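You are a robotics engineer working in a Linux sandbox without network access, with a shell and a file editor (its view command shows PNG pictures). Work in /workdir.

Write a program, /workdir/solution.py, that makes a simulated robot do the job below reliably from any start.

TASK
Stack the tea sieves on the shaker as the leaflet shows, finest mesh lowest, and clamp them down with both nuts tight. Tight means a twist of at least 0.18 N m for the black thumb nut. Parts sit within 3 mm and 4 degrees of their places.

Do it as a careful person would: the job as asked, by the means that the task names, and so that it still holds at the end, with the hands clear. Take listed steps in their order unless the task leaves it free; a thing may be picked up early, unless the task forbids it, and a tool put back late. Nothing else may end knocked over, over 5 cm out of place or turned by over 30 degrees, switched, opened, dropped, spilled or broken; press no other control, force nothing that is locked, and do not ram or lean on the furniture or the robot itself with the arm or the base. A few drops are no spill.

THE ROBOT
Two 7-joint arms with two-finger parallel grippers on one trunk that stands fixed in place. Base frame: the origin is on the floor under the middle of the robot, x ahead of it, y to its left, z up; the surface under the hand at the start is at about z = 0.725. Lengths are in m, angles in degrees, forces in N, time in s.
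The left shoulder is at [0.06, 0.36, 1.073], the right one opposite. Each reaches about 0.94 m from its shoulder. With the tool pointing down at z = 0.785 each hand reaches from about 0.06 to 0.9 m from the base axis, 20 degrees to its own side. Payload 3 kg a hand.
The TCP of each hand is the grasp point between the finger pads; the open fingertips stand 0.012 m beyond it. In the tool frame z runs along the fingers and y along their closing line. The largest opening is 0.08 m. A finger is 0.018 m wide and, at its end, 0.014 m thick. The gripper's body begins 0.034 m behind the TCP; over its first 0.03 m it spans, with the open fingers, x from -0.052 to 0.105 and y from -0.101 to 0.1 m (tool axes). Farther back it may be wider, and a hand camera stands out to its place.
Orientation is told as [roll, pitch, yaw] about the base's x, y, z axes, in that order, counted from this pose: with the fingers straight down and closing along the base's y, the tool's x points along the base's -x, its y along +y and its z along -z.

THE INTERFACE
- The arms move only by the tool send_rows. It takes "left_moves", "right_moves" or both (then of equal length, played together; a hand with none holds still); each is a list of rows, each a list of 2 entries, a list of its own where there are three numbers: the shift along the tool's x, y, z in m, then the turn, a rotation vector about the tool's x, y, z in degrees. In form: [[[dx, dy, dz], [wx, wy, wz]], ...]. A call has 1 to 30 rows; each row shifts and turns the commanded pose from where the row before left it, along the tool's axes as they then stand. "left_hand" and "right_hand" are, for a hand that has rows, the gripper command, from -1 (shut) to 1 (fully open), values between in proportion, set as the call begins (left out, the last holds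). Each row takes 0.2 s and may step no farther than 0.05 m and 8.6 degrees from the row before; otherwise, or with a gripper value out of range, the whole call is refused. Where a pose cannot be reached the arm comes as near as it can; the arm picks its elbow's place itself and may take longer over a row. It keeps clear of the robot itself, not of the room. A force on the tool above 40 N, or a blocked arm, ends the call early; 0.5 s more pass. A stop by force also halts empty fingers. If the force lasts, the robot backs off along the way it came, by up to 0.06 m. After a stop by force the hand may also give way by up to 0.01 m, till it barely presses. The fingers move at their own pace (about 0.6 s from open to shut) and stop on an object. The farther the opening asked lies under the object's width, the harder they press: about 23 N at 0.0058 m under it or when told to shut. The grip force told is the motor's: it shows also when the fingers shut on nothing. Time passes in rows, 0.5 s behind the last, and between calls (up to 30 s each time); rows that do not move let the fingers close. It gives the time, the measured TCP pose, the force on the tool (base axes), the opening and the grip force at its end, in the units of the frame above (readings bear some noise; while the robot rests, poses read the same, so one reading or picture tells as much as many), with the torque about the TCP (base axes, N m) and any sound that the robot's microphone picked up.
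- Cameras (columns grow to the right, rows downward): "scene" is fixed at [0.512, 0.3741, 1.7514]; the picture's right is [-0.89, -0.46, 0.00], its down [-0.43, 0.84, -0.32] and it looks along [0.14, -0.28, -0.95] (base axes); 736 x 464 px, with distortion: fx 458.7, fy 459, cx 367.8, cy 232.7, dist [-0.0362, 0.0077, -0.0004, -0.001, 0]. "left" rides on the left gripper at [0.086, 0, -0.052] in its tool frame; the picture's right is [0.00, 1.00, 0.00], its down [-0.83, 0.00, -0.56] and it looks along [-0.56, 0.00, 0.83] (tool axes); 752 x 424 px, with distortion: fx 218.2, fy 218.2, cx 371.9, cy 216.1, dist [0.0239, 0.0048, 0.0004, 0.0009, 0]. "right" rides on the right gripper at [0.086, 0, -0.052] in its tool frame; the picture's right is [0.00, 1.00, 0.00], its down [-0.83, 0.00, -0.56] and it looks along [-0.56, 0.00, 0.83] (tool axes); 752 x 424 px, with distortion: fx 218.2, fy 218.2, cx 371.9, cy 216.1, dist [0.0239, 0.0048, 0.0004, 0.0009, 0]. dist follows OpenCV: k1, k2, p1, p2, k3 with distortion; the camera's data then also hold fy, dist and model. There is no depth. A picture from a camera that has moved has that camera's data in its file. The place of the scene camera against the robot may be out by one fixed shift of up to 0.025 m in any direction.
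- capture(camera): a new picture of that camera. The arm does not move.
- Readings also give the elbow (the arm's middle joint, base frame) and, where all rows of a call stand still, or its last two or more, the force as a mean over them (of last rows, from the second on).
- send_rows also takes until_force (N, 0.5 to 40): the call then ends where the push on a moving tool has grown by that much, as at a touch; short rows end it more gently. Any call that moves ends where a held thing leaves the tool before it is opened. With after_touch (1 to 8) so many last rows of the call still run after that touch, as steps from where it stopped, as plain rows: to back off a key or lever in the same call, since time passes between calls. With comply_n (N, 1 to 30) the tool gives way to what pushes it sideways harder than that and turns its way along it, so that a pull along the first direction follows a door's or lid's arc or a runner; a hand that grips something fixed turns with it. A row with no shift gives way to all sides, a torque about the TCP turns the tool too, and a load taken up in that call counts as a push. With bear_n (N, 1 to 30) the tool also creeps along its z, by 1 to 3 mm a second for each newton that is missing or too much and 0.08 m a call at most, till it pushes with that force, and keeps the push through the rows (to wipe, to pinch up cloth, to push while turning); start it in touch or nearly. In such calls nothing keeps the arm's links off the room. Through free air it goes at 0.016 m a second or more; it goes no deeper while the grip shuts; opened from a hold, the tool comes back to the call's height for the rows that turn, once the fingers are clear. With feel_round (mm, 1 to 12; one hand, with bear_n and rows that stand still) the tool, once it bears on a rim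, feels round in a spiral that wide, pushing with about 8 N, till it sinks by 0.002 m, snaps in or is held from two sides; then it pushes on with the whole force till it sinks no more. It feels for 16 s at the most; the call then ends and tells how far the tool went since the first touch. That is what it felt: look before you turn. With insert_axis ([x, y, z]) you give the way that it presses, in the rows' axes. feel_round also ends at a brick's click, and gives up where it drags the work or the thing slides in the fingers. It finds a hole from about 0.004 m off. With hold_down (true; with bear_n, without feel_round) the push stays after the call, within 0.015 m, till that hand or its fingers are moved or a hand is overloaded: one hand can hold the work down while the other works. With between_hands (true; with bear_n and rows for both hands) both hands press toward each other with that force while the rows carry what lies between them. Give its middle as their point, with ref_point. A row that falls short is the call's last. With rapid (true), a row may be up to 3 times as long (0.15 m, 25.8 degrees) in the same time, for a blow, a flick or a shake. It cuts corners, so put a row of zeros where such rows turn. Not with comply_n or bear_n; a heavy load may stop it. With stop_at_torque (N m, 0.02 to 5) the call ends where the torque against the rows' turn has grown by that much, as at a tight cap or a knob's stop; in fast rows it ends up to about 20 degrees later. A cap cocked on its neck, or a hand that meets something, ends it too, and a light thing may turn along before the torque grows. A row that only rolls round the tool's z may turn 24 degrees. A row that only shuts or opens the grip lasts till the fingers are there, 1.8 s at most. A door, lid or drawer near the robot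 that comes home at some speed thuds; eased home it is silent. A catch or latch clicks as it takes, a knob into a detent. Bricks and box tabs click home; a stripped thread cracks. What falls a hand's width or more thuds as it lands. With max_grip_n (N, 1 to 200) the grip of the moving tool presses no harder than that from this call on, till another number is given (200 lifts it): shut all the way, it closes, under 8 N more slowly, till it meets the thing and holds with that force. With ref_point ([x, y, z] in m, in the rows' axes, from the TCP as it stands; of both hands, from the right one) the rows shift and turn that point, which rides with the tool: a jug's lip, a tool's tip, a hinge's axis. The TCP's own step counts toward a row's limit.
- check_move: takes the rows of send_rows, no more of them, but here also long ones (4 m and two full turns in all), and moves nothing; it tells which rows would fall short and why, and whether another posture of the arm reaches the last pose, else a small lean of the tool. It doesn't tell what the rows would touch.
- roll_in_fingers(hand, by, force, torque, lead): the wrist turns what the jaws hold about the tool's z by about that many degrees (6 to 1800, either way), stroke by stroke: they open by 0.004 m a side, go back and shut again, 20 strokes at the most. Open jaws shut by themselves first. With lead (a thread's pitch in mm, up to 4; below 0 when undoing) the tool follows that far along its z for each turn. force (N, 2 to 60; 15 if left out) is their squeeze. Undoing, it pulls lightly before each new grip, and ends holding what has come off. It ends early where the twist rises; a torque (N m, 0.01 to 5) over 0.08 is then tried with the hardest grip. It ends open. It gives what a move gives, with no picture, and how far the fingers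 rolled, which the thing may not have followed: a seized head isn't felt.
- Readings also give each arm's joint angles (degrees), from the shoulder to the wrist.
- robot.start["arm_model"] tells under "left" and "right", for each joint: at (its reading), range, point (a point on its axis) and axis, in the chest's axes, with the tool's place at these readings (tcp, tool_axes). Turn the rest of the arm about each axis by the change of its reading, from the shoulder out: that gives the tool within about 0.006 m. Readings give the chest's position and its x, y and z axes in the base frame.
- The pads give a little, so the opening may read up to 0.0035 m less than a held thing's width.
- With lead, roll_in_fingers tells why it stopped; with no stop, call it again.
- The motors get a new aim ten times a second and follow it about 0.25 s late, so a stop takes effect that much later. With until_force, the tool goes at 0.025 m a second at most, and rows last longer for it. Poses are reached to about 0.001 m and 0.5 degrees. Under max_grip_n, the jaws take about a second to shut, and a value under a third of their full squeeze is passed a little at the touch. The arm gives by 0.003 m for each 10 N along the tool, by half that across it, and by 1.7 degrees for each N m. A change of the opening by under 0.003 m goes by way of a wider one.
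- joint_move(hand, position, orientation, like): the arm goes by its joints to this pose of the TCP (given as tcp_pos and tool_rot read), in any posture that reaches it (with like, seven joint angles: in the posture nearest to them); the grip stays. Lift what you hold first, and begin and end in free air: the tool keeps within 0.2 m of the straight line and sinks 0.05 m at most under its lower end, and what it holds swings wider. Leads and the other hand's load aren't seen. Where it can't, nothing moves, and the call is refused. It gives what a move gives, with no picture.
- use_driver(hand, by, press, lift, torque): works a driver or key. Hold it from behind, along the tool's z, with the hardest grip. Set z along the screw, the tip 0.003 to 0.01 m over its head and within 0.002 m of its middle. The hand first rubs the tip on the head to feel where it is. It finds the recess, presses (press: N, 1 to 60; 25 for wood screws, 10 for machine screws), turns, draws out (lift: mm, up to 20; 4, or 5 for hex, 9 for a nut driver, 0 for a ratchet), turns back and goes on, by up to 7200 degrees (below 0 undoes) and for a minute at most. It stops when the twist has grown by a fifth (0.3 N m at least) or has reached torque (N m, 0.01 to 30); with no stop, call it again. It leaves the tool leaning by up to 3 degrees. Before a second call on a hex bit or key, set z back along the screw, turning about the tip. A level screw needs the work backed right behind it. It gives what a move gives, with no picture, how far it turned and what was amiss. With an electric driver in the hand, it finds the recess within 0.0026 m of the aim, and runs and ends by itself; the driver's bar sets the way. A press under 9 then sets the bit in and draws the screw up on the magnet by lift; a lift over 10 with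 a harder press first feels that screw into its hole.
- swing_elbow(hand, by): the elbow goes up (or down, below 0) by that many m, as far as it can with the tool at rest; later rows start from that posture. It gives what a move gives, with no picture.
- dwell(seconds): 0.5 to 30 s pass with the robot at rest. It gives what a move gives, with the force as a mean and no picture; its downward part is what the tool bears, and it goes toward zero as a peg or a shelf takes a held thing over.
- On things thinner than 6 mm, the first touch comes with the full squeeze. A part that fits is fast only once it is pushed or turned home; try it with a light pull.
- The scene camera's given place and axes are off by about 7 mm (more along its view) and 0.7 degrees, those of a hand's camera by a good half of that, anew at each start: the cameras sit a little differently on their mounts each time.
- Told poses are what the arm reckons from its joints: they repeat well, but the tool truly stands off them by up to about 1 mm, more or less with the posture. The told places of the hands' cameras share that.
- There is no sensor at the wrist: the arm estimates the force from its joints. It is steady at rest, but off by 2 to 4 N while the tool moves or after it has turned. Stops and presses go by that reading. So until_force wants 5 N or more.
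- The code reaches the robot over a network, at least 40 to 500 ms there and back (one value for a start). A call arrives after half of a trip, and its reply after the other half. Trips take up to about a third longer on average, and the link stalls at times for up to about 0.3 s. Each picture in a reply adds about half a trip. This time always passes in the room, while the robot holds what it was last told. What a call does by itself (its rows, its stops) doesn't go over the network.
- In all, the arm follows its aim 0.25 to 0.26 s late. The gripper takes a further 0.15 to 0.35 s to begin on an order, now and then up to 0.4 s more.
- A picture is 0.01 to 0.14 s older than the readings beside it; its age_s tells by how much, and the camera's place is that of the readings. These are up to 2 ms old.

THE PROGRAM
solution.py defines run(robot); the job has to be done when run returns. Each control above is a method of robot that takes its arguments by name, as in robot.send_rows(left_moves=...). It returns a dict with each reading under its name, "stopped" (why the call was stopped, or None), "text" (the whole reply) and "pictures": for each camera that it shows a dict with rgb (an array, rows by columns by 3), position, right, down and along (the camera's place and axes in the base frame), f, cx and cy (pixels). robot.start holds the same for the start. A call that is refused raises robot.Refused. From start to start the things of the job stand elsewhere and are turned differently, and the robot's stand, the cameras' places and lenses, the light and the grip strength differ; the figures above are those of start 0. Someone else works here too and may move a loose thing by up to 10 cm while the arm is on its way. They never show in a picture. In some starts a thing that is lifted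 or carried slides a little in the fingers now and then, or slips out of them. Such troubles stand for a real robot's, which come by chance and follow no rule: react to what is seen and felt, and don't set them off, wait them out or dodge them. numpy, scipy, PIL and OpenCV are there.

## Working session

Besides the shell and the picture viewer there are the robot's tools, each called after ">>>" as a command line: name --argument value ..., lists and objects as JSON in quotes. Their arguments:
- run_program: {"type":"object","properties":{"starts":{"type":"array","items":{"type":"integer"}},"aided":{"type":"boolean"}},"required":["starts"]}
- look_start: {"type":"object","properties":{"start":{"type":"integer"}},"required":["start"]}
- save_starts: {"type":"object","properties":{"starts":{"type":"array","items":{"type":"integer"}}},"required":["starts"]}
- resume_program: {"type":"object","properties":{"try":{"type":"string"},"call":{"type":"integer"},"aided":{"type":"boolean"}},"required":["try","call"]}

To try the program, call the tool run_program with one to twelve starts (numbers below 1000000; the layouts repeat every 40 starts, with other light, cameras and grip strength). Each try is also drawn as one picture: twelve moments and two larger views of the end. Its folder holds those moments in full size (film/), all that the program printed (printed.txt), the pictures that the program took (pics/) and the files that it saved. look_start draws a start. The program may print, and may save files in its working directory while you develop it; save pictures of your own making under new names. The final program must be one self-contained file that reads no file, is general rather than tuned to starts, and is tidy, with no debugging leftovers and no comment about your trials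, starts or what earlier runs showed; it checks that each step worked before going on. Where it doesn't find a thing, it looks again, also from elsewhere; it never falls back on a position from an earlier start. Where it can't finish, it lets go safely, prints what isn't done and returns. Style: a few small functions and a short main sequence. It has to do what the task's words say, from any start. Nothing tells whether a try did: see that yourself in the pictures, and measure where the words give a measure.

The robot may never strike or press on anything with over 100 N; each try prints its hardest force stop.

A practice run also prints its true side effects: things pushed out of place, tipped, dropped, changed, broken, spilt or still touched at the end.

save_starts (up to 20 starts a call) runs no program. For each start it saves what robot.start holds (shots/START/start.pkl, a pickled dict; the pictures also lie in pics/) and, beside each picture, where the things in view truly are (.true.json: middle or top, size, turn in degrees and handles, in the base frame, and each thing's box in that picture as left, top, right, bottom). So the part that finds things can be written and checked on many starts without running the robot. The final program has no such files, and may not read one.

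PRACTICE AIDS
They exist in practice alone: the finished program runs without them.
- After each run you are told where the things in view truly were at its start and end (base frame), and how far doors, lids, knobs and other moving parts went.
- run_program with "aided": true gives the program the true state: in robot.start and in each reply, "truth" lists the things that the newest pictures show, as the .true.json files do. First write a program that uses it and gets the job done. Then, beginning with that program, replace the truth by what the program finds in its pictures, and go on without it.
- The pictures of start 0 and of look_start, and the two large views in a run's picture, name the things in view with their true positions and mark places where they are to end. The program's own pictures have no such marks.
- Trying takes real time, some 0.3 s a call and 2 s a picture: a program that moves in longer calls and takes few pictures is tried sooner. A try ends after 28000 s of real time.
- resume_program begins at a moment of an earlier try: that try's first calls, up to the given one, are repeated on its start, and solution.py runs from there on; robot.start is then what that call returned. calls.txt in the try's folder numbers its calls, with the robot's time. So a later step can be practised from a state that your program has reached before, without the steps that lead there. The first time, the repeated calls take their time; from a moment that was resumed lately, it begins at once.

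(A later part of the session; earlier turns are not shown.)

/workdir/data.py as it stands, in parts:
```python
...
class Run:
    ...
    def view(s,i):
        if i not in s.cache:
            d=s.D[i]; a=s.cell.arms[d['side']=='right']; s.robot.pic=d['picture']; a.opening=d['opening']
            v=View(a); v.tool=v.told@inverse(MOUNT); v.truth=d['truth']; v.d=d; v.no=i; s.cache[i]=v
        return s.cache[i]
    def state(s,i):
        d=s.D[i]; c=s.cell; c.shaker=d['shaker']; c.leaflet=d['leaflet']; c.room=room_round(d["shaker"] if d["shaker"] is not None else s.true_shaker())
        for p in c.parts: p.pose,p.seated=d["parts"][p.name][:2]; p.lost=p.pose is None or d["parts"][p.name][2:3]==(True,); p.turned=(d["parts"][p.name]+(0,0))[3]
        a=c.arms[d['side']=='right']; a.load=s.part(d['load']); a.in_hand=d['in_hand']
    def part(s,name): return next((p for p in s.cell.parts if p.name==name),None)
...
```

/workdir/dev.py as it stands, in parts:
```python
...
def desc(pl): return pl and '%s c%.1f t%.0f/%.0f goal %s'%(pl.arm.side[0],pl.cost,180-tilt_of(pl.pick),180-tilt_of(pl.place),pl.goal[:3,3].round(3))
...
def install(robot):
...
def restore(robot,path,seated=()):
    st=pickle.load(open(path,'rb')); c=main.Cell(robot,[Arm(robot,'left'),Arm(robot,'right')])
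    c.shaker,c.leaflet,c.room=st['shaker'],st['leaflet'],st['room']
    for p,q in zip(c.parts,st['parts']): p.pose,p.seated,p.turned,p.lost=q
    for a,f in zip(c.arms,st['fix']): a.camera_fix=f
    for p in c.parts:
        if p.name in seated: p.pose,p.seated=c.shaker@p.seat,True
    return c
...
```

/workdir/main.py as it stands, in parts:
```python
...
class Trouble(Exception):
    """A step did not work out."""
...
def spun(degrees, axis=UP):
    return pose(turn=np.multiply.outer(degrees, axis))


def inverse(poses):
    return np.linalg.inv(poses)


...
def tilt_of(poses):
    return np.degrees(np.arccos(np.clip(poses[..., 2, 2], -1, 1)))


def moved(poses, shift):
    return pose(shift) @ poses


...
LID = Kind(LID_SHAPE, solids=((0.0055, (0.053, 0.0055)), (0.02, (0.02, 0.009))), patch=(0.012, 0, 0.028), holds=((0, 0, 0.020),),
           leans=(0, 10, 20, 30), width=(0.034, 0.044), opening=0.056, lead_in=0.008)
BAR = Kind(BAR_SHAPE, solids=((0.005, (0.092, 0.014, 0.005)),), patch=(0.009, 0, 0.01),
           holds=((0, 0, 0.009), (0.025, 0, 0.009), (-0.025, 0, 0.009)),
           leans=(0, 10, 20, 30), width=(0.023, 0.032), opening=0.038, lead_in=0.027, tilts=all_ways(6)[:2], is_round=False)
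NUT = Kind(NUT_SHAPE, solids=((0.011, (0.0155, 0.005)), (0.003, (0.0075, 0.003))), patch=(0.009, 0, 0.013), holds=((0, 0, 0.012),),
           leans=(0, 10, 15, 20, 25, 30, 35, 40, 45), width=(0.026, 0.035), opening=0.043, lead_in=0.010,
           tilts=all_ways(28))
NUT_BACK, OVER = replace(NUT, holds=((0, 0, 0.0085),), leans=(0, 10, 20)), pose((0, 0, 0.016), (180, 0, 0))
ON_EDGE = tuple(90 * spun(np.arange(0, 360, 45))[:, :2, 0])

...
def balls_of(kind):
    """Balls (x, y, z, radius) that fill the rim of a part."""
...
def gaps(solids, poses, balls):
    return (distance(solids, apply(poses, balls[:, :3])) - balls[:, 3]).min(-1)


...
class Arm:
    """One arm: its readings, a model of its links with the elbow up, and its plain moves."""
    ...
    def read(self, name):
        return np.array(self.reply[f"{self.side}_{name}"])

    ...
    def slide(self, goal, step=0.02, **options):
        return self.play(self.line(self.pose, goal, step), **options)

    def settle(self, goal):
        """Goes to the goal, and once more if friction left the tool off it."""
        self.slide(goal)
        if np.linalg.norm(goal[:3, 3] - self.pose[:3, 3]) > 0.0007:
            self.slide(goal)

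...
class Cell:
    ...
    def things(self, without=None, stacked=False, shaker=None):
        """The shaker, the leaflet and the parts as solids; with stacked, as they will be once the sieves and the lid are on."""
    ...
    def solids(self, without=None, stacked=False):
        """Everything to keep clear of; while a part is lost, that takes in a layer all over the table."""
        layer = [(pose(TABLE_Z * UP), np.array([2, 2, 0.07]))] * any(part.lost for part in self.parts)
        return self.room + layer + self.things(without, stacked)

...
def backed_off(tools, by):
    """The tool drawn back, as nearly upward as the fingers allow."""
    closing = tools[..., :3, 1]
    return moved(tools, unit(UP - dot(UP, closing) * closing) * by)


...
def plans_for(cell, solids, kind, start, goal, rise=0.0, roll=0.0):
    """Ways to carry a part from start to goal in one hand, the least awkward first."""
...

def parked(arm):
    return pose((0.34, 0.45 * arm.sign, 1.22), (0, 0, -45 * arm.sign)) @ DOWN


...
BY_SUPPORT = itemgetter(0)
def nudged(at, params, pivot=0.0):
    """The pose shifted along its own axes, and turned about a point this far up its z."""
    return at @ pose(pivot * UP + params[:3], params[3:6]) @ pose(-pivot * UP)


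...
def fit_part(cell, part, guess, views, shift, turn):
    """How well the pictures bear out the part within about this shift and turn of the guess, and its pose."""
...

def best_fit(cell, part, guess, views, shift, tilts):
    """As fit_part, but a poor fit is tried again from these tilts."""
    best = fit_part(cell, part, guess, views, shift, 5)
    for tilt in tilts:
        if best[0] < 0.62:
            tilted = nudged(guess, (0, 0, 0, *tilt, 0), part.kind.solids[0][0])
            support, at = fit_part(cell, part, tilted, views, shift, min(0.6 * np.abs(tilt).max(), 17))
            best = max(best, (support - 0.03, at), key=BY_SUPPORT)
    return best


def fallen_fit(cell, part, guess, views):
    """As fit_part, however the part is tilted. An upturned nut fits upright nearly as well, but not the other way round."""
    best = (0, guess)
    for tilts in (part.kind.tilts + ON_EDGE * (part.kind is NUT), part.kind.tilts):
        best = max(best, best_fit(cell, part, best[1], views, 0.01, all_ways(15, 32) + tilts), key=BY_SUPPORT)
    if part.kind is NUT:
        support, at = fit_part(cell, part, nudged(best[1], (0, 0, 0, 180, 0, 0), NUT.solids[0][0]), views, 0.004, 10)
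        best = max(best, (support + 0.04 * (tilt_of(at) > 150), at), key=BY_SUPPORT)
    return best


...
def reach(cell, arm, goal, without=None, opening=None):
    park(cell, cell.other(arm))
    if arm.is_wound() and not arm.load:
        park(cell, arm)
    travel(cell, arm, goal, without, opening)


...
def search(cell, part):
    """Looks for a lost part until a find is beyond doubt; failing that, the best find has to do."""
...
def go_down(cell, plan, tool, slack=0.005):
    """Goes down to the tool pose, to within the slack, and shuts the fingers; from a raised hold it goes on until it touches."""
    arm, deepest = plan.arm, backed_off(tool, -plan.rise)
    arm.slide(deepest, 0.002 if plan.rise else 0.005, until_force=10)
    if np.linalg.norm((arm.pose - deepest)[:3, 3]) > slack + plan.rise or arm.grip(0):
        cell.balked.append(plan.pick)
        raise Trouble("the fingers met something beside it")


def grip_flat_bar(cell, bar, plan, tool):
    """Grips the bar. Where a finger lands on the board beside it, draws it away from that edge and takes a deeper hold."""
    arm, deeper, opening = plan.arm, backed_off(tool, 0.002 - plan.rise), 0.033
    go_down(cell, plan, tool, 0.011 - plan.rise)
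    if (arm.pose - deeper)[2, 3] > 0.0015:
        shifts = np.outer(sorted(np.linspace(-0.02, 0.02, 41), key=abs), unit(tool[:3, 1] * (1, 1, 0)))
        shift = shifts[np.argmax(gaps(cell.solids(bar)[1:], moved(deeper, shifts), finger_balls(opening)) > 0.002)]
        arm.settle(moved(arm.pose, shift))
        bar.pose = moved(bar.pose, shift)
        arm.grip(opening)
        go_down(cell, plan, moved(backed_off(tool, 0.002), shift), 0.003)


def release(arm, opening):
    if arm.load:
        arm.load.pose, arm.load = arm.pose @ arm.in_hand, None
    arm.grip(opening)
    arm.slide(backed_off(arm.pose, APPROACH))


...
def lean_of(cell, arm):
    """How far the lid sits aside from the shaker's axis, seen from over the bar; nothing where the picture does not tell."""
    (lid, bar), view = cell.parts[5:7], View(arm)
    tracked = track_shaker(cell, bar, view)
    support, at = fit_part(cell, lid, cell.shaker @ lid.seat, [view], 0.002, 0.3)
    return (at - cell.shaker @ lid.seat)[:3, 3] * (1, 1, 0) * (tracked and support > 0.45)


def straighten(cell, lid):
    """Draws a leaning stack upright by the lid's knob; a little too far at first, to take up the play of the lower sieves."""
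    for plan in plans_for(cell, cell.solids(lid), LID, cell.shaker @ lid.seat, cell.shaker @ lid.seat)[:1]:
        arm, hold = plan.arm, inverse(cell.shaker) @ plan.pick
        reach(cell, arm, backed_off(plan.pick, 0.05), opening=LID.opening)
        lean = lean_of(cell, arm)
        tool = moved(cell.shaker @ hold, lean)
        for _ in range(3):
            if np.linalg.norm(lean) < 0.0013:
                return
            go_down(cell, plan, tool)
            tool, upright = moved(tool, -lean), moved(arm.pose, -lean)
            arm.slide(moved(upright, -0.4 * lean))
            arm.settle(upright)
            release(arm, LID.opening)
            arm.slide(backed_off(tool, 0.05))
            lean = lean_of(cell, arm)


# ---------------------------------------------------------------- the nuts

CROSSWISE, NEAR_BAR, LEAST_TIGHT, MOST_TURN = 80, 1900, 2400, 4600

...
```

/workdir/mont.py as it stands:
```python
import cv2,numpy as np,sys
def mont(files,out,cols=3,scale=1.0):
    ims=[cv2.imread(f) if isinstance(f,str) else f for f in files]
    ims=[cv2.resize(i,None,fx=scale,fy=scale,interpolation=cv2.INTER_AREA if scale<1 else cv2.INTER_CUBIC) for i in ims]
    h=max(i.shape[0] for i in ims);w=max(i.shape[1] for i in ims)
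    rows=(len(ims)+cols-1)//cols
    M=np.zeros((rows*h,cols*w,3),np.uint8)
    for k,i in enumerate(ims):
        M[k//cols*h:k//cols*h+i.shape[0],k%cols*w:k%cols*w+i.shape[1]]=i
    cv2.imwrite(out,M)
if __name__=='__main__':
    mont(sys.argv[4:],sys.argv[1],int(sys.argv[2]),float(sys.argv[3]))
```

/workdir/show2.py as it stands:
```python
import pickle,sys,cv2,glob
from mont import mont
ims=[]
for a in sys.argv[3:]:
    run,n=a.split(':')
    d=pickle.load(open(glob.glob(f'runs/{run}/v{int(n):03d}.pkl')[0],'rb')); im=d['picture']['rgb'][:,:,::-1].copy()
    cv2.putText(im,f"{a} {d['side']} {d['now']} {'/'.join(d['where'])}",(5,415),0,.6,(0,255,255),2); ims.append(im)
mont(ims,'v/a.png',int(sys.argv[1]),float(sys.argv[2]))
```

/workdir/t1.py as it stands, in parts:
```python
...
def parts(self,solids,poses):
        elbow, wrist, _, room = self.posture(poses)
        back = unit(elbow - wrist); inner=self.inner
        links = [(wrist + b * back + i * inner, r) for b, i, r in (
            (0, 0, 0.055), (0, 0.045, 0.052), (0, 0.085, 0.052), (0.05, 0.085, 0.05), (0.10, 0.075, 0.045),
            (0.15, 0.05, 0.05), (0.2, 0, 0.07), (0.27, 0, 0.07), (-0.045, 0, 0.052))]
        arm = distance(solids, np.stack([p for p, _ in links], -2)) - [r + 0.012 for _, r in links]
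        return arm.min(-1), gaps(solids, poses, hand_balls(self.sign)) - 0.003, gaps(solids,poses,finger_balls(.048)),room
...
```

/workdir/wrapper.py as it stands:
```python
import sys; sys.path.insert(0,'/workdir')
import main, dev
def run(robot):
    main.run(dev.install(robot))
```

```bash
cd /workdir; python3 show2.py 2 1 048_start356:51 048_start356:52 048_start356:53 048_start356:54; grep -v "elbow\|TXT\|felt\|slips" runs/048_start356/log.txt | sed 's/ cpu.*//' | grep  "right nut" | cut -c1-200 | head -22
```

```text
      right nut [0.688 0.063 0.733] [0.6881 0.0626 0.7327] tilt 2.1
[41 t76 r143] == lay_ready right nut
[46 t103 r170] spot right nut v10 ['lay_ready'] 0.63 [0.6885 0.0631 0.7328] tilt 0.7 moved [0.4 0.5 0.2]
[340 t701 r1219] == run_down right nut
[345 t715 r1234] spot right nut v51 ['turn_nut', 'pick'] 0.56 [0.6862 0.0621 0.7417] tilt 25.8 moved [-2.3 -1.   8.9]
[351 t732 r1251] spot right nut v52 ['turn_nut', 'pick'] 0.51 [0.6905 0.0606 0.7447] tilt 31.5 moved [ 4.3 -1.4  3. ]
[362 t749 r1269] spot right nut v53 ['turn_nut', 'pick'] 0.47 [0.6892 0.0574 0.75  ] tilt 36.8 moved [-1.3 -3.2  5.2]
[373 t767 r1287] spot right nut v54 ['turn_nut', 'pick'] 0.42 [0.6922 0.0538 0.7558] tilt 46.0 moved [ 3.  -3.6  5.8]
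[374 t770 r1290] relay_plan right nut None
[374 t770 r1293] shove_plan right nut l c7.3 t0/0 goal [0.7   0.214 0.732]
[394 t812 r1345] sightings right nut v55 [([-0.13, 0.02, -0.04], 'black')]
[400 t827 r1359] fallen_fit right nut [58, 59] 0.71 [-0.132  0.017 -0.035] [0.6694 0.0561 0.733 ] tilt 5.6
[404 t840 r1370] spot right nut v60 ['turn_nut', 'pick'] 0.54 [0.6689 0.0556 0.7325] tilt 1.4 moved [-0.4 -0.5 -0.5]
[410 t850 r1382] spot right nut v61 ['pick', 'check_load'] 0.54 [0.6678 0.0547 0.768 ] tilt 1.6 moved [-1.4 -0.8  0.6]
[410 t850 r1382] pick right nut r c1.4 t20/15 goal [ 0.801 -0.037  0.964] opening 0.0300 rise 0.0000 depth 0.0054
[416 t859 r1400] spot right nut v62 ['put', 'check_load'] 0.65 [ 0.8024 -0.037   0.9985] tilt 0.8 moved [ 1.2  0.3 -0.6]
[422 t868 r1418] spot right nut v63 ['turn_nut', 'put'] 0.68 [ 0.8013 -0.0368  0.9643] tilt 1.8 moved [ 0.2 -0.3 -0.2]
[422 t868 r1418] stroke_plan right nut right lean 20 sweep 130
[428 t878 r1428] spot right nut v65 ['turn_nut', 'axis_of'] 0.62 [ 0.8007 -0.037   0.9647] tilt 1.9 moved [-0.2 -0.2  0.7]
[523 t1122 r1941] == tighten right nut
[523 t1122 r1941] stroke_plan right nut right lean 20 sweep 130
[531 t1143 r1960] spot right nut v68 ['turn_nut', 'axis_of'] 0.56 [ 0.8007 -0.0373  0.9581] tilt 2.1 moved [-0.1 -0.7  0.7]
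```

View /workdir/v/a.png

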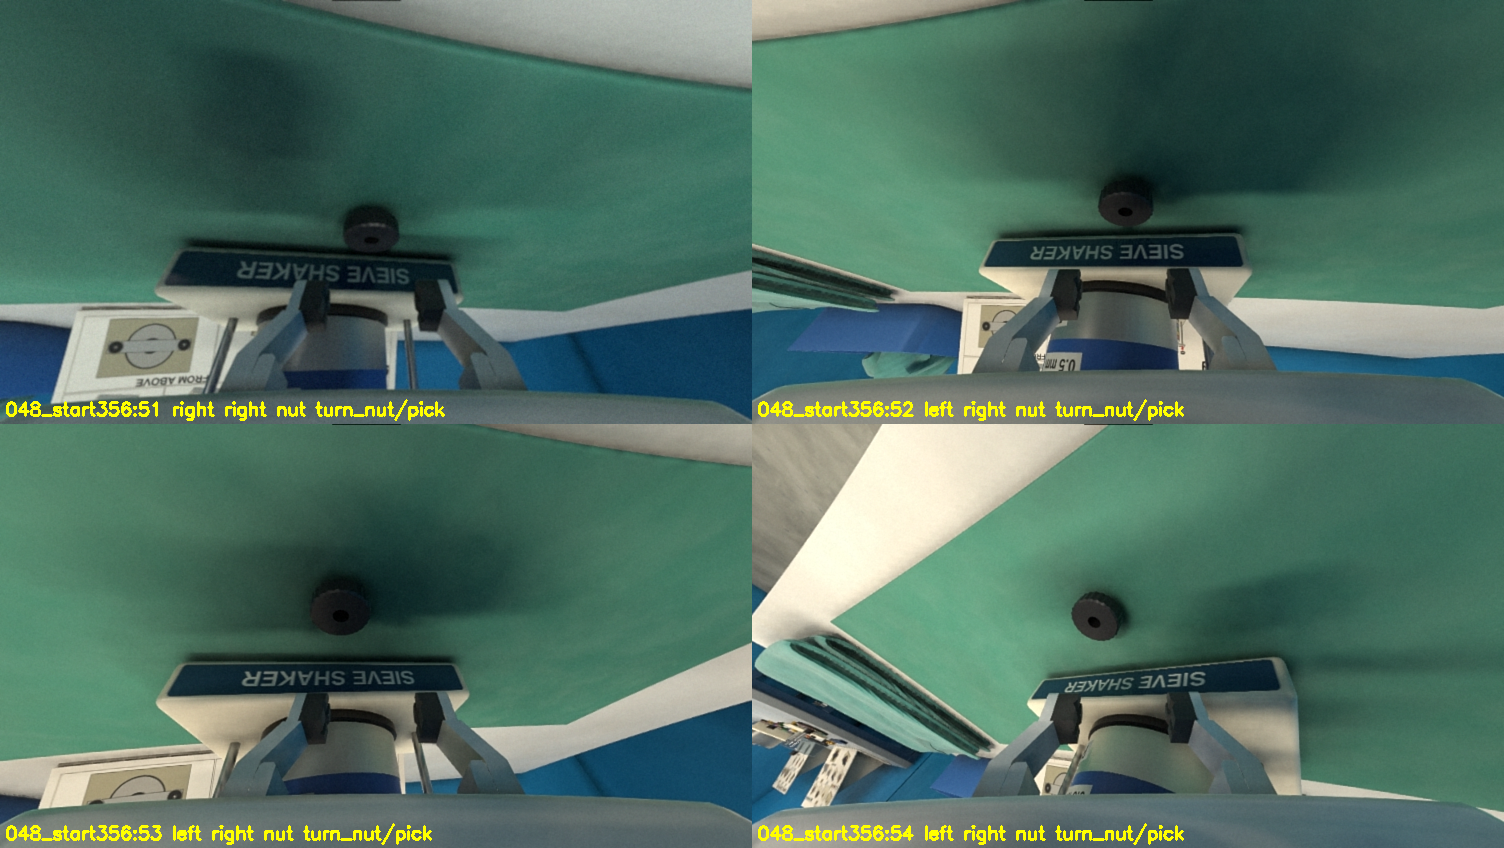

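```bash
cd /workdir; cat data.py | head -50
```

```text
import pickle,glob,cv2,numpy as np,main,time
from main import *
from mont import mont
np.set_printoptions(precision=2,suppress=True,linewidth=200)
import dev
class FakeRobot:
    def __init__(s): s.start=pickle.load(open('/workdir/shots/0/start.pkl','rb'))
    def capture(s,camera): return {'pictures':{camera:s.pic}}
class Run:
    def __init__(s,name):
        s.dir=glob.glob(f'/workdir/runs/{name}*')[0]; s.robot=FakeRobot(); s.cell=Cell(s.robot,[Arm(s.robot,'left'),Arm(s.robot,'right')])
        s.D=[pickle.load(open(f,'rb')) for f in sorted(glob.glob(s.dir+'/v*.pkl'))]; s.cache={}; s.name=name
        for a in s.cell.arms: a.rest=lambda:None
    def view(s,i):
        if i not in s.cache:
            d=s.D[i]; a=s.cell.arms[d['side']=='right']; s.robot.pic=d['picture']; a.opening=d['opening']
            v=View(a); v.tool=v.told@inverse(MOUNT); v.truth=d['truth']; v.d=d; v.no=i; s.cache[i]=v
        return s.cache[i]
    def state(s,i):
        d=s.D[i]; c=s.cell; c.shaker=d['shaker']; c.leaflet=d['leaflet']; c.room=room_round(d["shaker"] if d["shaker"] is not None else s.true_shaker())
        for p in c.parts: p.pose,p.seated=d["parts"][p.name][:2]; p.lost=p.pose is None or d["parts"][p.name][2:3]==(True,); p.turned=(d["parts"][p.name]+(0,0))[3]
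        a=c.arms[d['side']=='right']; a.load=s.part(d['load']); a.in_hand=d['in_hand']
    def part(s,name): return next((p for p in s.cell.parts if p.name==name),None)
    def survey(s): return [s.view(i) for i,d in enumerate(s.D) if d['where'][0]=='survey']
    def truth(s,name,views=None): return dev.things(views or s.survey(),name)
    def true_shaker(s,views=None):
        t=s.truth('shaker base',views)[0]; return pose((*t['centre'][:2],BASE_Z))@spun((t['yaw']+180)%180-90)
def overlay(v,items,solids=(),k=3,pad=20,size=None,text=''):
    """items: (pose, shape)"""
    Q=[]
    for at,shape in items:
        eye=apply(inverse(at),v.camera[None,:3,3])[0]; P=apply(at,outline(shape,eye,np.linalg.norm(eye)/50)[0]); Q.append(v.pixels(P[v.shows(P,solids)],v.camera))
    al=np.vstack(Q); box=np.r_[al.min(0)-pad,al.max(0)+pad] if len(al) else np.array([0,0,752,424])
    x0,y0,x1,y1=np.clip(np.round(box),0,[750,422,752,424]).astype(int)
    if size: k=min(size[0]/(x1-x0),size[1]/(y1-y0))
    im=(255*(v.picture["rgb"][y0:y1,x0:x1,::-1]/255)**.7).astype(np.uint8); im=cv2.resize(im,None,fx=k,fy=k,interpolation=cv2.INTER_CUBIC)
    for j,q in enumerate(Q):
        for x,y in q: cv2.circle(im,(int(round((x-x0+.5)*k-.5)),int(round((y-y0+.5)*k-.5))),1,[(255,0,255),(0,255,255),(255,255,0),(0,0,255)][j%4],-1)
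    cv2.putText(im,text,(3,14),0,.5,(0,0,0),3); cv2.putText(im,text,(3,14),0,.5,(255,255,255),1)
    return im
RUNS=['019_start1','020_start0','020_start5','020_start26','020_start29']
```

```bash
cd /workdir; cat > t29.py <<'E'
from data import *
R=Run('048_start356')
for a in R.cell.arms: a.camera_fix=[d['fix'] for d in R.D if d['side']==a.side][-1]
R.state(51); p=R.part('right nut'); g=p.pose
ims=[]
for ids in ([51],[52],[53],[54],[51,52],[52,53,54]):
    vs=[R.view(i) for i in ids]
    for nm,f in (('spot',lambda: best_fit(R.cell,p,g,vs,.004,NUT.tilts)),('wide',lambda: fit_part(R.cell,p,g,vs,.01,5)),('fall',lambda:fallen_fit(R.cell,p,g,vs))):
        s,at=f(); print(ids,nm,'%.2f'%s,(at[:3,3]*1e3).round(1),'tilt %.0f'%tilt_of(at),'gap %.1f'%(1e3*gaps(R.cell.room+R.cell.things(p),at,balls_of(NUT))),end=' | ')
    print()
E
python3 t29.py
```

```text
[51] spot 0.53 [686.2  62.1 741.7] tilt 26 gap 10.0 | [51] wide 0.52 [688.8  61.9 732.6] tilt 1 gap 6.4 | [51] fall 0.63 [698.9  55.4 756.6] tilt 17 gap 13.8 | 
[52] spot 0.55 [689.4  62.4 732.6] tilt 4 gap 5.8 | [52] wide 0.55 [689.3  62.6 732.7] tilt 4 gap 5.9 | [52] fall 0.55 [689.3  62.6 732.7] tilt 4 gap 5.9 | 
[53] spot 0.12 [701.2  72.7 741.6] tilt 45 gap 5.0 | [53] wide 0.18 [690.5  68.6 745.2] tilt 7 gap 17.7 | [53] fall 0.63 [701.3  45.4 761.6] tilt 29 gap 10.2 | 
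[54] spot 0.10 [697.   68.3 737.4] tilt 8 gap 9.9 | [54] wide 0.15 [698.2  66.5 743.8] tilt 7 gap 16.5 | [54] fall 0.62 [715.3  48.7 755.5] tilt 39 gap -4.4 | 
[51, 52] spot 0.53 [689.9  62.4 731.9] tilt 0 gap 5.8 | [51, 52] wide 0.52 [691.   62.3 731.4] tilt 5 gap 4.5 | [51, 52] fall 0.52 [691.2  62.3 731.3] tilt 5 gap 4.4 | 
[52, 53, 54] spot 0.21 [689.2  62.6 732.8] tilt 4 gap 6.0 | [52, 53, 54] wide 0.21 [689.4  62.5 732.7] tilt 4 gap 5.9 | [52, 53, 54] fall 0.46 [714.5  56.8 751. ] tilt 35 gap -3.5 | 
```

```bash
cd /workdir; cp main.py main_old.py; python3 - <<'E'
p='src/f_see.py'; s=open(p).read()
old=s[s.index('def best_fit('):s.index('def fallen_fit(')]
new='''def resting_fit(cell, part, guess, views, shift, turn):
    """As fit_part, but it counts against a pose if the part would hover there with no hand holding it."""
    support, at = fit_part(cell, part, guess, views, shift, turn)
    if all(arm.load is not part for arm in cell.arms):
        hover = gaps(cell.room + cell.things(part), at, np.vstack([balls_of(part.kind), np.zeros(4)]))
        support -= np.interp(hover, (0.003, 0.009), (0, 0.12))
    return support, at


def best_fit(cell, part, guess, views, shift, tilts):
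    """As resting_fit, but a poor fit is tried again from these tilts."""
    best = resting_fit(cell, part, guess, views, shift, 5)
    for tilt in tilts:
        if best[0] < 0.62:
            tilted = nudged(guess, (0, 0, 0, *tilt, 0), part.kind.solids[0][0])
            support, at = resting_fit(cell, part, tilted, views, shift, min(0.6 * np.abs(tilt).max(), 17))
            best = max(best, (support - 0.03, at), key=BY_SUPPORT)
    return best


'''
s=s.replace(old,new)
s=s.replace('''    """As fit_part, however the part is tilted.''','''    """As best_fit, however the part is tilted.''')
s=s.replace("support, at = fit_part(cell, part, nudged(best[1], (0, 0, 0, 180","support, at = resting_fit(cell, part, nudged(best[1], (0, 0, 0, 180")
open(p,'w').write(s)

p='src/b_world.py'; s=open(p).read()
s=s.replace("holds=((0, 0, 0.009), (0.025, 0, 0.009), (-0.025, 0, 0.009)),","holds=((0, 0, 0.01), (0.025, 0, 0.01), (-0.025, 0, 0.01)),")
s=s.replace("ON_EDGE =","KNOB = replace(LID, opening=0.066, is_round=False)\nON_EDGE =")
open(p,'w').write(s)

p='src/d_plan.py'; s=open(p).read()
s=s.replace('''def parked(arm):''','''def knob_plan(cell, lid):
    """A hold on the lid's knob under the bar, as square to the bar as reach allows lest a finger catch under it; or None."""
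    plans = []
    for aslant in (0, 20, -20, 30, -30):
        at = cell.shaker @ lid.seat @ spun(90 + aslant)
        plans += [(plan.cost + aslant ** 2 / 300, plan) for plan in plans_for(cell, cell.solids(lid), KNOB, at, at)[:1]]
    return min(plans, key=itemgetter(0), default=(0, None))[1]


def parked(arm):''')
open(p,'w').write(s)

p='src/g_act.py'; s=open(p).read()
old=s[s.index('def straighten('):s.index('# ---------------------------------------------------------------- the nuts')]
new='''def straighten(cell, lid):
    """Draws a leaning stack upright by the lid's knob; a little too far at first, to take up the play of the lower sieves."""
    plan = knob_plan(cell, lid)
    if plan is None:
        return
    arm, hold = plan.arm, inverse(cell.shaker) @ plan.pick
    reach(cell, arm, backed_off(plan.pick, 0.05), opening=KNOB.opening)
    lean = lean_of(cell, arm)
    tool = moved(cell.shaker @ hold, lean)
    for _ in range(3):
        if np.linalg.norm(lean) < 0.0013:
            return
        go_down(cell, plan, tool)
        tool, upright = moved(tool, -lean), moved(arm.pose, -lean)
        arm.slide(moved(upright, -0.4 * lean))
        arm.settle(upright)
        release(arm, KNOB.opening)
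        arm.slide(backed_off(tool, 0.05))
        lean = lean_of(cell, arm)


'''
s=s.replace(old,new)
s=s.replace("backed_off(tool, 0.002 - plan.rise), 0.033","backed_off(tool, 0.001 - plan.rise), 0.033").replace("moved(backed_off(tool, 0.002), shift)","moved(backed_off(tool, 0.001), shift)").replace("go_down(cell, plan, tool, 0.011 - plan.rise)","go_down(cell, plan, tool, 0.01 - plan.rise)")
s=s.replace('''        cell.balked.append(plan.pick)
        raise Trouble("the fingers did not close on it")
    arm.load,''','''        cell.balked.append(plan.pick)
        part.lost = True
        raise Trouble("the fingers did not close on it")
    arm.load,''')
open(p,'w').write(s)
E
./build.sh; cat > t30.py <<'E'
from data import *
import main_old,sys
def go(name):
    R=Run(name); out=[]; n=0
    for a in R.cell.arms: a.camera_fix=[d['fix'] for d in R.D if d['side']==a.side][-1]
    for i,d in enumerate(R.D):
        w=d['where']
        if not w or d['load'] or not (w[-1] in('pick','put') or w[-2:]==['lay_ready','views_of']): continue
        R.state(i); p=R.part(d['now'])
        for a in R.cell.arms: a.load=None
        v=[R.view(i)]; n+=1
        s1,a1=best_fit(R.cell,p,p.pose,v,.004,p.kind.tilts)
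        rf=main.resting_fit; main.resting_fit=main.fit_part; s0,a0=best_fit(R.cell,p,p.pose,v,.004,p.kind.tilts); main.resting_fit=rf
        if max(s0,s1)>.36 and (abs(s0-s1)>.01 or np.abs(a0-a1).max()>1e-4): out.append('%s v%d %s %s old %.2f %s t%.0f new %.2f %s t%.0f'%(name,i,p.name,w[-1],s0,((a0-p.pose)[:3,3]*1e3).round(0),tilt_of(a0),s1,((a1-p.pose)[:3,3]*1e3).round(0),tilt_of(a1)))
    return n,out
from multiprocessing import Pool
names=[r.split('/')[-1] for r in sorted(glob.glob('runs/048_*')+glob.glob('runs/043_*'))]
with Pool(2) as P: res=P.map(go,names)
print(sum(n for n,_ in res)); print('\n'.join(l for _,o in res for l in o))
E
time OMP_NUM_THREADS=1 python3 t30.py
```

```text
584
043_start203 v10 right nut views_of old 0.63 [4. 3. 3.] t32 new 0.61 [5. 3. 3.] t33
043_start221 v12 clamp bar views_of old 0.56 [-2. -1.  5.] t3 new 0.50 [-2. -1.  5.] t3
048_start328 v10 right nut views_of old 0.63 [ 0. -1.  4.] t13 new 0.59 [ 0. -1.  4.] t13
048_start348 v10 right nut views_of old 0.66 [1. 0. 2.] t10 new 0.65 [1. 0. 2.] t10
048_start352 v16 clamp bar views_of old 0.55 [-1. -1.  5.] t0 new 0.55 [1. 0. 1.] t4
048_start356 v51 right nut pick old 0.53 [-2. -1.  9.] t26 new 0.52 [ 0. -1. -0.] t4
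048_start356 v52 right nut pick old 0.51 [ 4. -1.  3.] t31 new 0.39 [ 4. -1.  3.] t31
048_start356 v53 right nut pick old 0.47 [-1. -3.  5.] t37 new 0.35 [-1. -3.  5.] t37
048_start356 v54 right nut pick old 0.39 [ 3. -4.  6.] t46 new 0.27 [ 3. -4.  6.] t46
real	1m5.421s
user	1m52.348s
sys	0m4.549s
```

```bash
cd /workdir; grep "== straighten" runs/048_start3{52,45,56}/log.txt runs/043_start203/log.txt; cat > st.py <<'E'
import sys; sys.path.insert(0,'/workdir')
import main, dev, glob
from main import *
CASES={('048_start320',448):(.8,.04),}
def go(robot,path,force=None):
    tap=dev.install(robot); c=dev.restore(tap,path)
    lo=main.lean_of; first=[force] if force is not None else []
    def l2(c,a):
        r=lo(c,a); return np.array(first.pop()) if first else r
    main.lean_of=l2
    sl=Arm.slide
    def s2(s,g,*a,**k):
        r=sl(s,g,*a,**k); dev.log('slide',dev.STACK[-1:],((s.pose-g)[:3,3]*1e3).round(1),s.read('ft_force'),s.opening); return r
    Arm.slide=s2
    pl=knob_plan(c,c.parts[5]); t=inverse(c.shaker)@pl.pick; dev.log('PLAN',dev.desc(pl),np.degrees(np.arcsin(t[1,1])).round())
    try: main.straighten(c,c.parts[5])
    except Trouble as e: print(e)
E
cat > solution.py <<'E'
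import sys; sys.path.insert(0,'/workdir')
import st
def run(robot): st.go(robot,'/workdir/runs/048_start320/state_448.pkl',(.0015,-.0005,0))
E
```

```text
runs/048_start352/log.txt:[418 t693 r1387] == straighten lid
runs/048_start345/log.txt:[422 t660 r1248] == straighten lid
runs/048_start356/log.txt:[517 t1106 r1928] == straighten lid
runs/043_start203/log.txt:[410 t721 r1427] == straighten lid
```

>>> resume_program --try "048_start320" --call 448 --aided true

```text
start 320: the program ran to its end; ended at 931 s after 15 calls; force stops 0; side effects: none; picture: runs/051_start320/film.png
truly, at the start (base frame, m): sieve pan middle [0.687, -0.216, 0.752], turned 82.0 degrees; blue sieve middle [0.849, -0.267, 0.752], turned 4.0 degrees; green sieve middle [0.856, 0.322, 0.752], turned 149.0 degrees; yellow sieve middle [0.694, 0.242, 0.752], turned 78.0 degrees; red sieve middle [0.824, -0.129, 0.752], turned -177.0 degrees; sieve lid middle [0.61, -0.064, 0.747], turned 85.0 degrees; clamp bar middle [0.636, 0.088, 0.738], turned -46.0 degrees; black thumb nut middle [0.62, 0.461, 0.733], turned -18.0 degrees; black thumb nut middle [0.586, 0.288, 0.734], turned 27.0 degrees; sieve set board middle [0.75, 0.04, 0.729], turned -90.0 degrees; shaker base middle [0.8, 0.04, 0.854], turned -90.0 degrees
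truly, at the end (base frame, m): sieve pan middle [0.8, 0.04, 0.788], turned 112.0 degrees; blue sieve middle [0.801, 0.04, 0.818], turned 34.0 degrees; green sieve middle [0.801, 0.04, 0.848], turned 156.0 degrees; yellow sieve middle [0.801, 0.04, 0.878], turned 58.0 degrees; red sieve middle [0.8, 0.04, 0.908], turned -167.0 degrees; sieve lid middle [0.8, 0.04, 0.933], turned 105.0 degrees; clamp bar middle [0.799, 0.04, 0.953], turned -90.0 degrees; black thumb nut middle [0.8, 0.116, 0.967], turned -115.0 degrees; black thumb nut middle [0.8, -0.036, 0.967], turned 152.0 degrees; shaker base middle [0.8, 0.04, 0.854], turned -90.0 degrees; sieve set board middle [0.75, 0.04, 0.729], turned -90.0 degrees; sieve leaflet middle [1.07, 0.031, 0.858], turned -95.0 degrees
```

```bash
cd /workdir; grep "PLAN\|slide\|go_down\|lean_of\|!!" runs/051_start320/log.txt | sed 's/array//g; s/ cpu.*//' | cut -c1-200 | head -24
```

```text
[0 t0 r0] PLAN l c5.0 t10/10 goal [0.8   0.041 0.918] 20.0
[6 t918 r14] lean_of left [ 1.3925 -0.7064 -0.    ] 0.68 pan(0,0) blu(1,0) gre(1,0) sha(0,0) yel(2,0) red(2,0) lid(1,-1) cla(-1,0) bla(0,76,z0.967 y-115) bla(0,-76,z0.967 y152)
[7 t921 r17] slide ['go_down'] [ 0.3 -0.   0.7] [-3.   0.3  2.5] 0.0663
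[8 t923 r22] go_down short [ 0.2 -0.   0.7] op 0.0394 F [-2.9  0.5  2.6] at [0.0014 0.0003 0.1765]
[9 t924 r26] slide [] [0.2 0.2 0.1] [-3.2 -0.6  2.8] 0.0394
[10 t925 r29] slide [] [-0.4  0.4  0.1] [-3.5  0.   3. ] 0.0394
[12 t928 r36] slide [] [ 0.   0.4 -0.5] [-1.   0.3  3.7] 0.0667
[13 t929 r37] slide [] [-0.  -0.  -0.3] [-2.2  0.9  1.6] 0.0667
[15 t930 r40] lean_of left [-0.2726 -0.1621  0.    ] 0.66 pan(0,0) blu(1,0) gre(1,0) sha(0,0) yel(1,0) red(0,0) lid(0,0) cla(-1,0) bla(0,76,z0.967 y-115) bla(0,-76,z0.967 y152)
```

```bash
cd /workdir; cat > solution.py <<'E'
import sys; sys.path.insert(0,'/workdir')
import st
def run(robot): st.go(robot,'/workdir/runs/048_start352/state_418.pkl')
E
```

```text
(no output)
```

>>> resume_program --try "048_start352" --call 418 --aided true

```text
start 352: the program ran to its end; ended at 710 s after 13 calls; force stops 0; side effects: none; picture: runs/052_start352/film.png
truly, at the start (base frame, m): sieve pan middle [0.425, -0.32, 0.752], turned -90.0 degrees; blue sieve middle [0.57, -0.32, 0.752], turned -90.0 degrees; green sieve middle [0.627, 0.377, 0.749], turned 35.0 degrees; yellow sieve middle [0.438, 0.366, 0.751], turned 138.0 degrees; red sieve middle [0.57, -0.19, 0.752], turned -90.0 degrees; sieve lid middle [0.392, -0.143, 0.747], turned 76.0 degrees; clamp bar middle [0.339, 0.094, 0.735], turned -92.0 degrees; black thumb nut middle [0.404, -0.009, 0.741], turned 25.0 degrees; black thumb nut middle [0.662, 0.252, 0.734], turned -25.0 degrees; shaker base middle [0.55, -0.01, 0.854], turned -90.0 degrees; sieve set board middle [0.5, -0.01, 0.729], turned -90.0 degrees; sieve leaflet middle [0.828, -0.092, 0.858], turned -107.0 degrees
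truly, at the end (base frame, m): sieve pan middle [0.551, -0.01, 0.788], turned -60.0 degrees; blue sieve middle [0.55, -0.01, 0.818], turned -69.0 degrees; green sieve middle [0.55, -0.01, 0.848], turned -17.0 degrees; yellow sieve middle [0.549, -0.01, 0.878], turned 67.0 degrees; red sieve middle [0.549, -0.01, 0.908], turned -81.0 degrees; sieve lid middle [0.549, -0.01, 0.933], turned 117.0 degrees; clamp bar middle [0.55, -0.01, 0.953], turned -90.0 degrees; black thumb nut middle [0.55, -0.086, 0.967], turned -93.0 degrees; black thumb nut middle [0.55, 0.066, 0.967], turned -144.0 degrees; shaker base middle [0.55, -0.01, 0.854], turned -90.0 degrees; sieve set board middle [0.5, -0.01, 0.729], turned -90.0 degrees; sieve leaflet middle [0.828, -0.092, 0.858], turned -107.0 degrees
truly, parts that move: brown sample box left lid wing turns from 90 (shut) to 0 (open) degrees: 0 at the start, 0 to 0 on the way, 0 at the end; brown sample box lid turns from 90 (shut) to 0 (open) degrees: 0 at the start, 0 to 0 on the way, 0 at the end; brown sample box left back ear turns from 90 (shut) to 0 (open) degrees: 0 at the start, 0 to 0 on the way, 0 at the end; brown sample box back wall turns from 90 (shut) to 0 (open) degrees: -0 at the start, -0 to -0 on the way, -0 at the end; brown sample box left front ear turns from 90 (shut) to 0 (open) degrees: 0 at the start, 0 to 0 on the way, 0 at the end
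```

```bash
cd /workdir; grep "PLAN\|slide\|go_down\|lean_of\|!!" runs/052_start352/log.txt | sed 's/array//g; s/ cpu.*//' | cut -c1-200 | head -24
```

```text
[0 t0 r0] PLAN r c2.1 t0/0 goal [ 0.55  -0.009  0.918] 0.0
[4 t699 r12] lean_of right [ 2.2607  2.089  -0.    ] 0.68 pan(1,0) blu(0,0) gre(1,1) sha(0,0) yel(1,1) red(2,2) lid(2,2) cla(0,1) bla(0,-76,z0.967 y-93) bla(0,76,z0.967 y-144)
[5 t702 r16] slide ['go_down'] [-0.9 -0.  -0.9] [0.  0.6 1.4] 0.0664
[6 t703 r20] go_down short [-0.8 -0.1 -0.5] op 0.0394 F [-0.5  0.6  1. ] at [0.0015 0.002  0.1745]
[7 t704 r28] slide [] [0.1 0.2 0.1] [0.8 2.  1.4] 0.0394
[8 t705 r34] slide [] [-0.2 -0.2  0.2] [-0.2 -0.4  1.9] 0.0394
[10 t707 r40] slide [] [ 0.4  0.8 -0.5] [ 0.6 -1.5 -0.8] 0.0664
[11 t708 r42] slide [] [-0.2 -0.8  0.3] [ 0.3 -0.7 -1.7] 0.0664
[13 t709 r45] lean_of right [-1.2561 -0.1268 -0.    ] 0.71 pan(1,0) blu(0,0) gre(0,0) sha(0,0) yel(-1,0) red(-1,0) lid(-1,0) cla(0,0) bla(0,-76,z0.967 y-93) bla(0,76,z0.967 y-144)
```

```bash
cd /workdir; python3 - <<'E'
import glob,re,numpy as np
n=0
for f in sorted(glob.glob('runs/0[2-4]*/log.txt')):
    P=[]
    for l in open(f):
        m=re.search(r'(?:track_shaker \S+|calibrate \S+ n\d+) \[\s*(\S+)\s+(\S+?)\s*\]',l)
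        if m: P.append([float(m[1]),float(m[2])])
    if len(P)>10:
        n+=1; P=np.array(P); d=np.linalg.norm(P-P[1],axis=1).max()
        if d>.004: print(f,round(d,4))
print(n)
E
grep -h "^\[.*!! " runs/0{30,31,32,43,48}_*/log.txt | sed 's/.*!! //; s/ |.*//' | sort | uniq -c | sort -rn; cp wrapper.py solution.py
```

```text
runs/025_start56/log.txt 0.0041
runs/025_start64/log.txt 0.0055
runs/025_start70/log.txt 0.0074
runs/048_start320/log.txt 0.0182
77
     15 it does not get tight
     14 it is not where it was
     13 it slipped out of the fingers
      6 it lies otherwise than was thought
      5 the fingers did not close on it
      4 the fingers met something beside it
      2 gave up on the left nut
      1 the fingers met something on the way down
      1 stopped in row 14 (left hand): the force on the tool passed its limit at 40 N (the readings are from after the stop); the commanded pose is now the measured one
      1 stopped in row 1 (left hand): the held thing left the tool; the commanded pose is now the measured one
      1 it is not in the hand as it should be
```

```bash
cd /workdir; grep -c "does not get tight" runs/0{30,31,32,43,48}_*/log.txt | grep -v ":0"; ls -d runs/0{30,31,32}_* | tr '\n' ' '; python3 - <<'E'
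import glob,collections
c=collections.Counter()
for r in glob.glob('/workdir/runs/0[34]*_start*'):
    try:
        if sum(1 for _ in open(r+'/calls.txt'))>400: c[int(r.split('start')[-1])%40]+=1
    except FileNotFoundError: pass
print([(k,c[k]) for k in range(40)])
E
```

```text
runs/030_start91/log.txt:8
runs/030_start98/log.txt:7
runs/030_start101 runs/030_start81 runs/030_start86 runs/030_start88 runs/030_start89 runs/030_start90 runs/030_start91 runs/030_start92 runs/030_start95 runs/030_start97 runs/030_start98 runs/030_start99 runs/031_start92 runs/032_start103 runs/032_start105 runs/032_start111 runs/032_start112 runs/032_start113 runs/032_start114 runs/032_start115 runs/032_start118 runs/032_start119 runs/032_start131 runs/032_start138 runs/032_start92 [(0, 3), (1, 4), (2, 0), (3, 2), (4, 2), (5, 0), (6, 2), (7, 0), (8, 5), (9, 4), (10, 1), (11, 9), (12, 4), (13, 0), (14, 2), (15, 2), (16, 1), (17, 2), (18, 3), (19, 1), (20, 0), (21, 2), (22, 1), (23, 1), (24, 1), (25, 2), (26, 1), (27, 0), (28, 1), (29, 2), (30, 0), (31, 1), (32, 2), (33, 1), (34, 2), (35, 1), (36, 1), (37, 0), (38, 1), (39, 1)]
```

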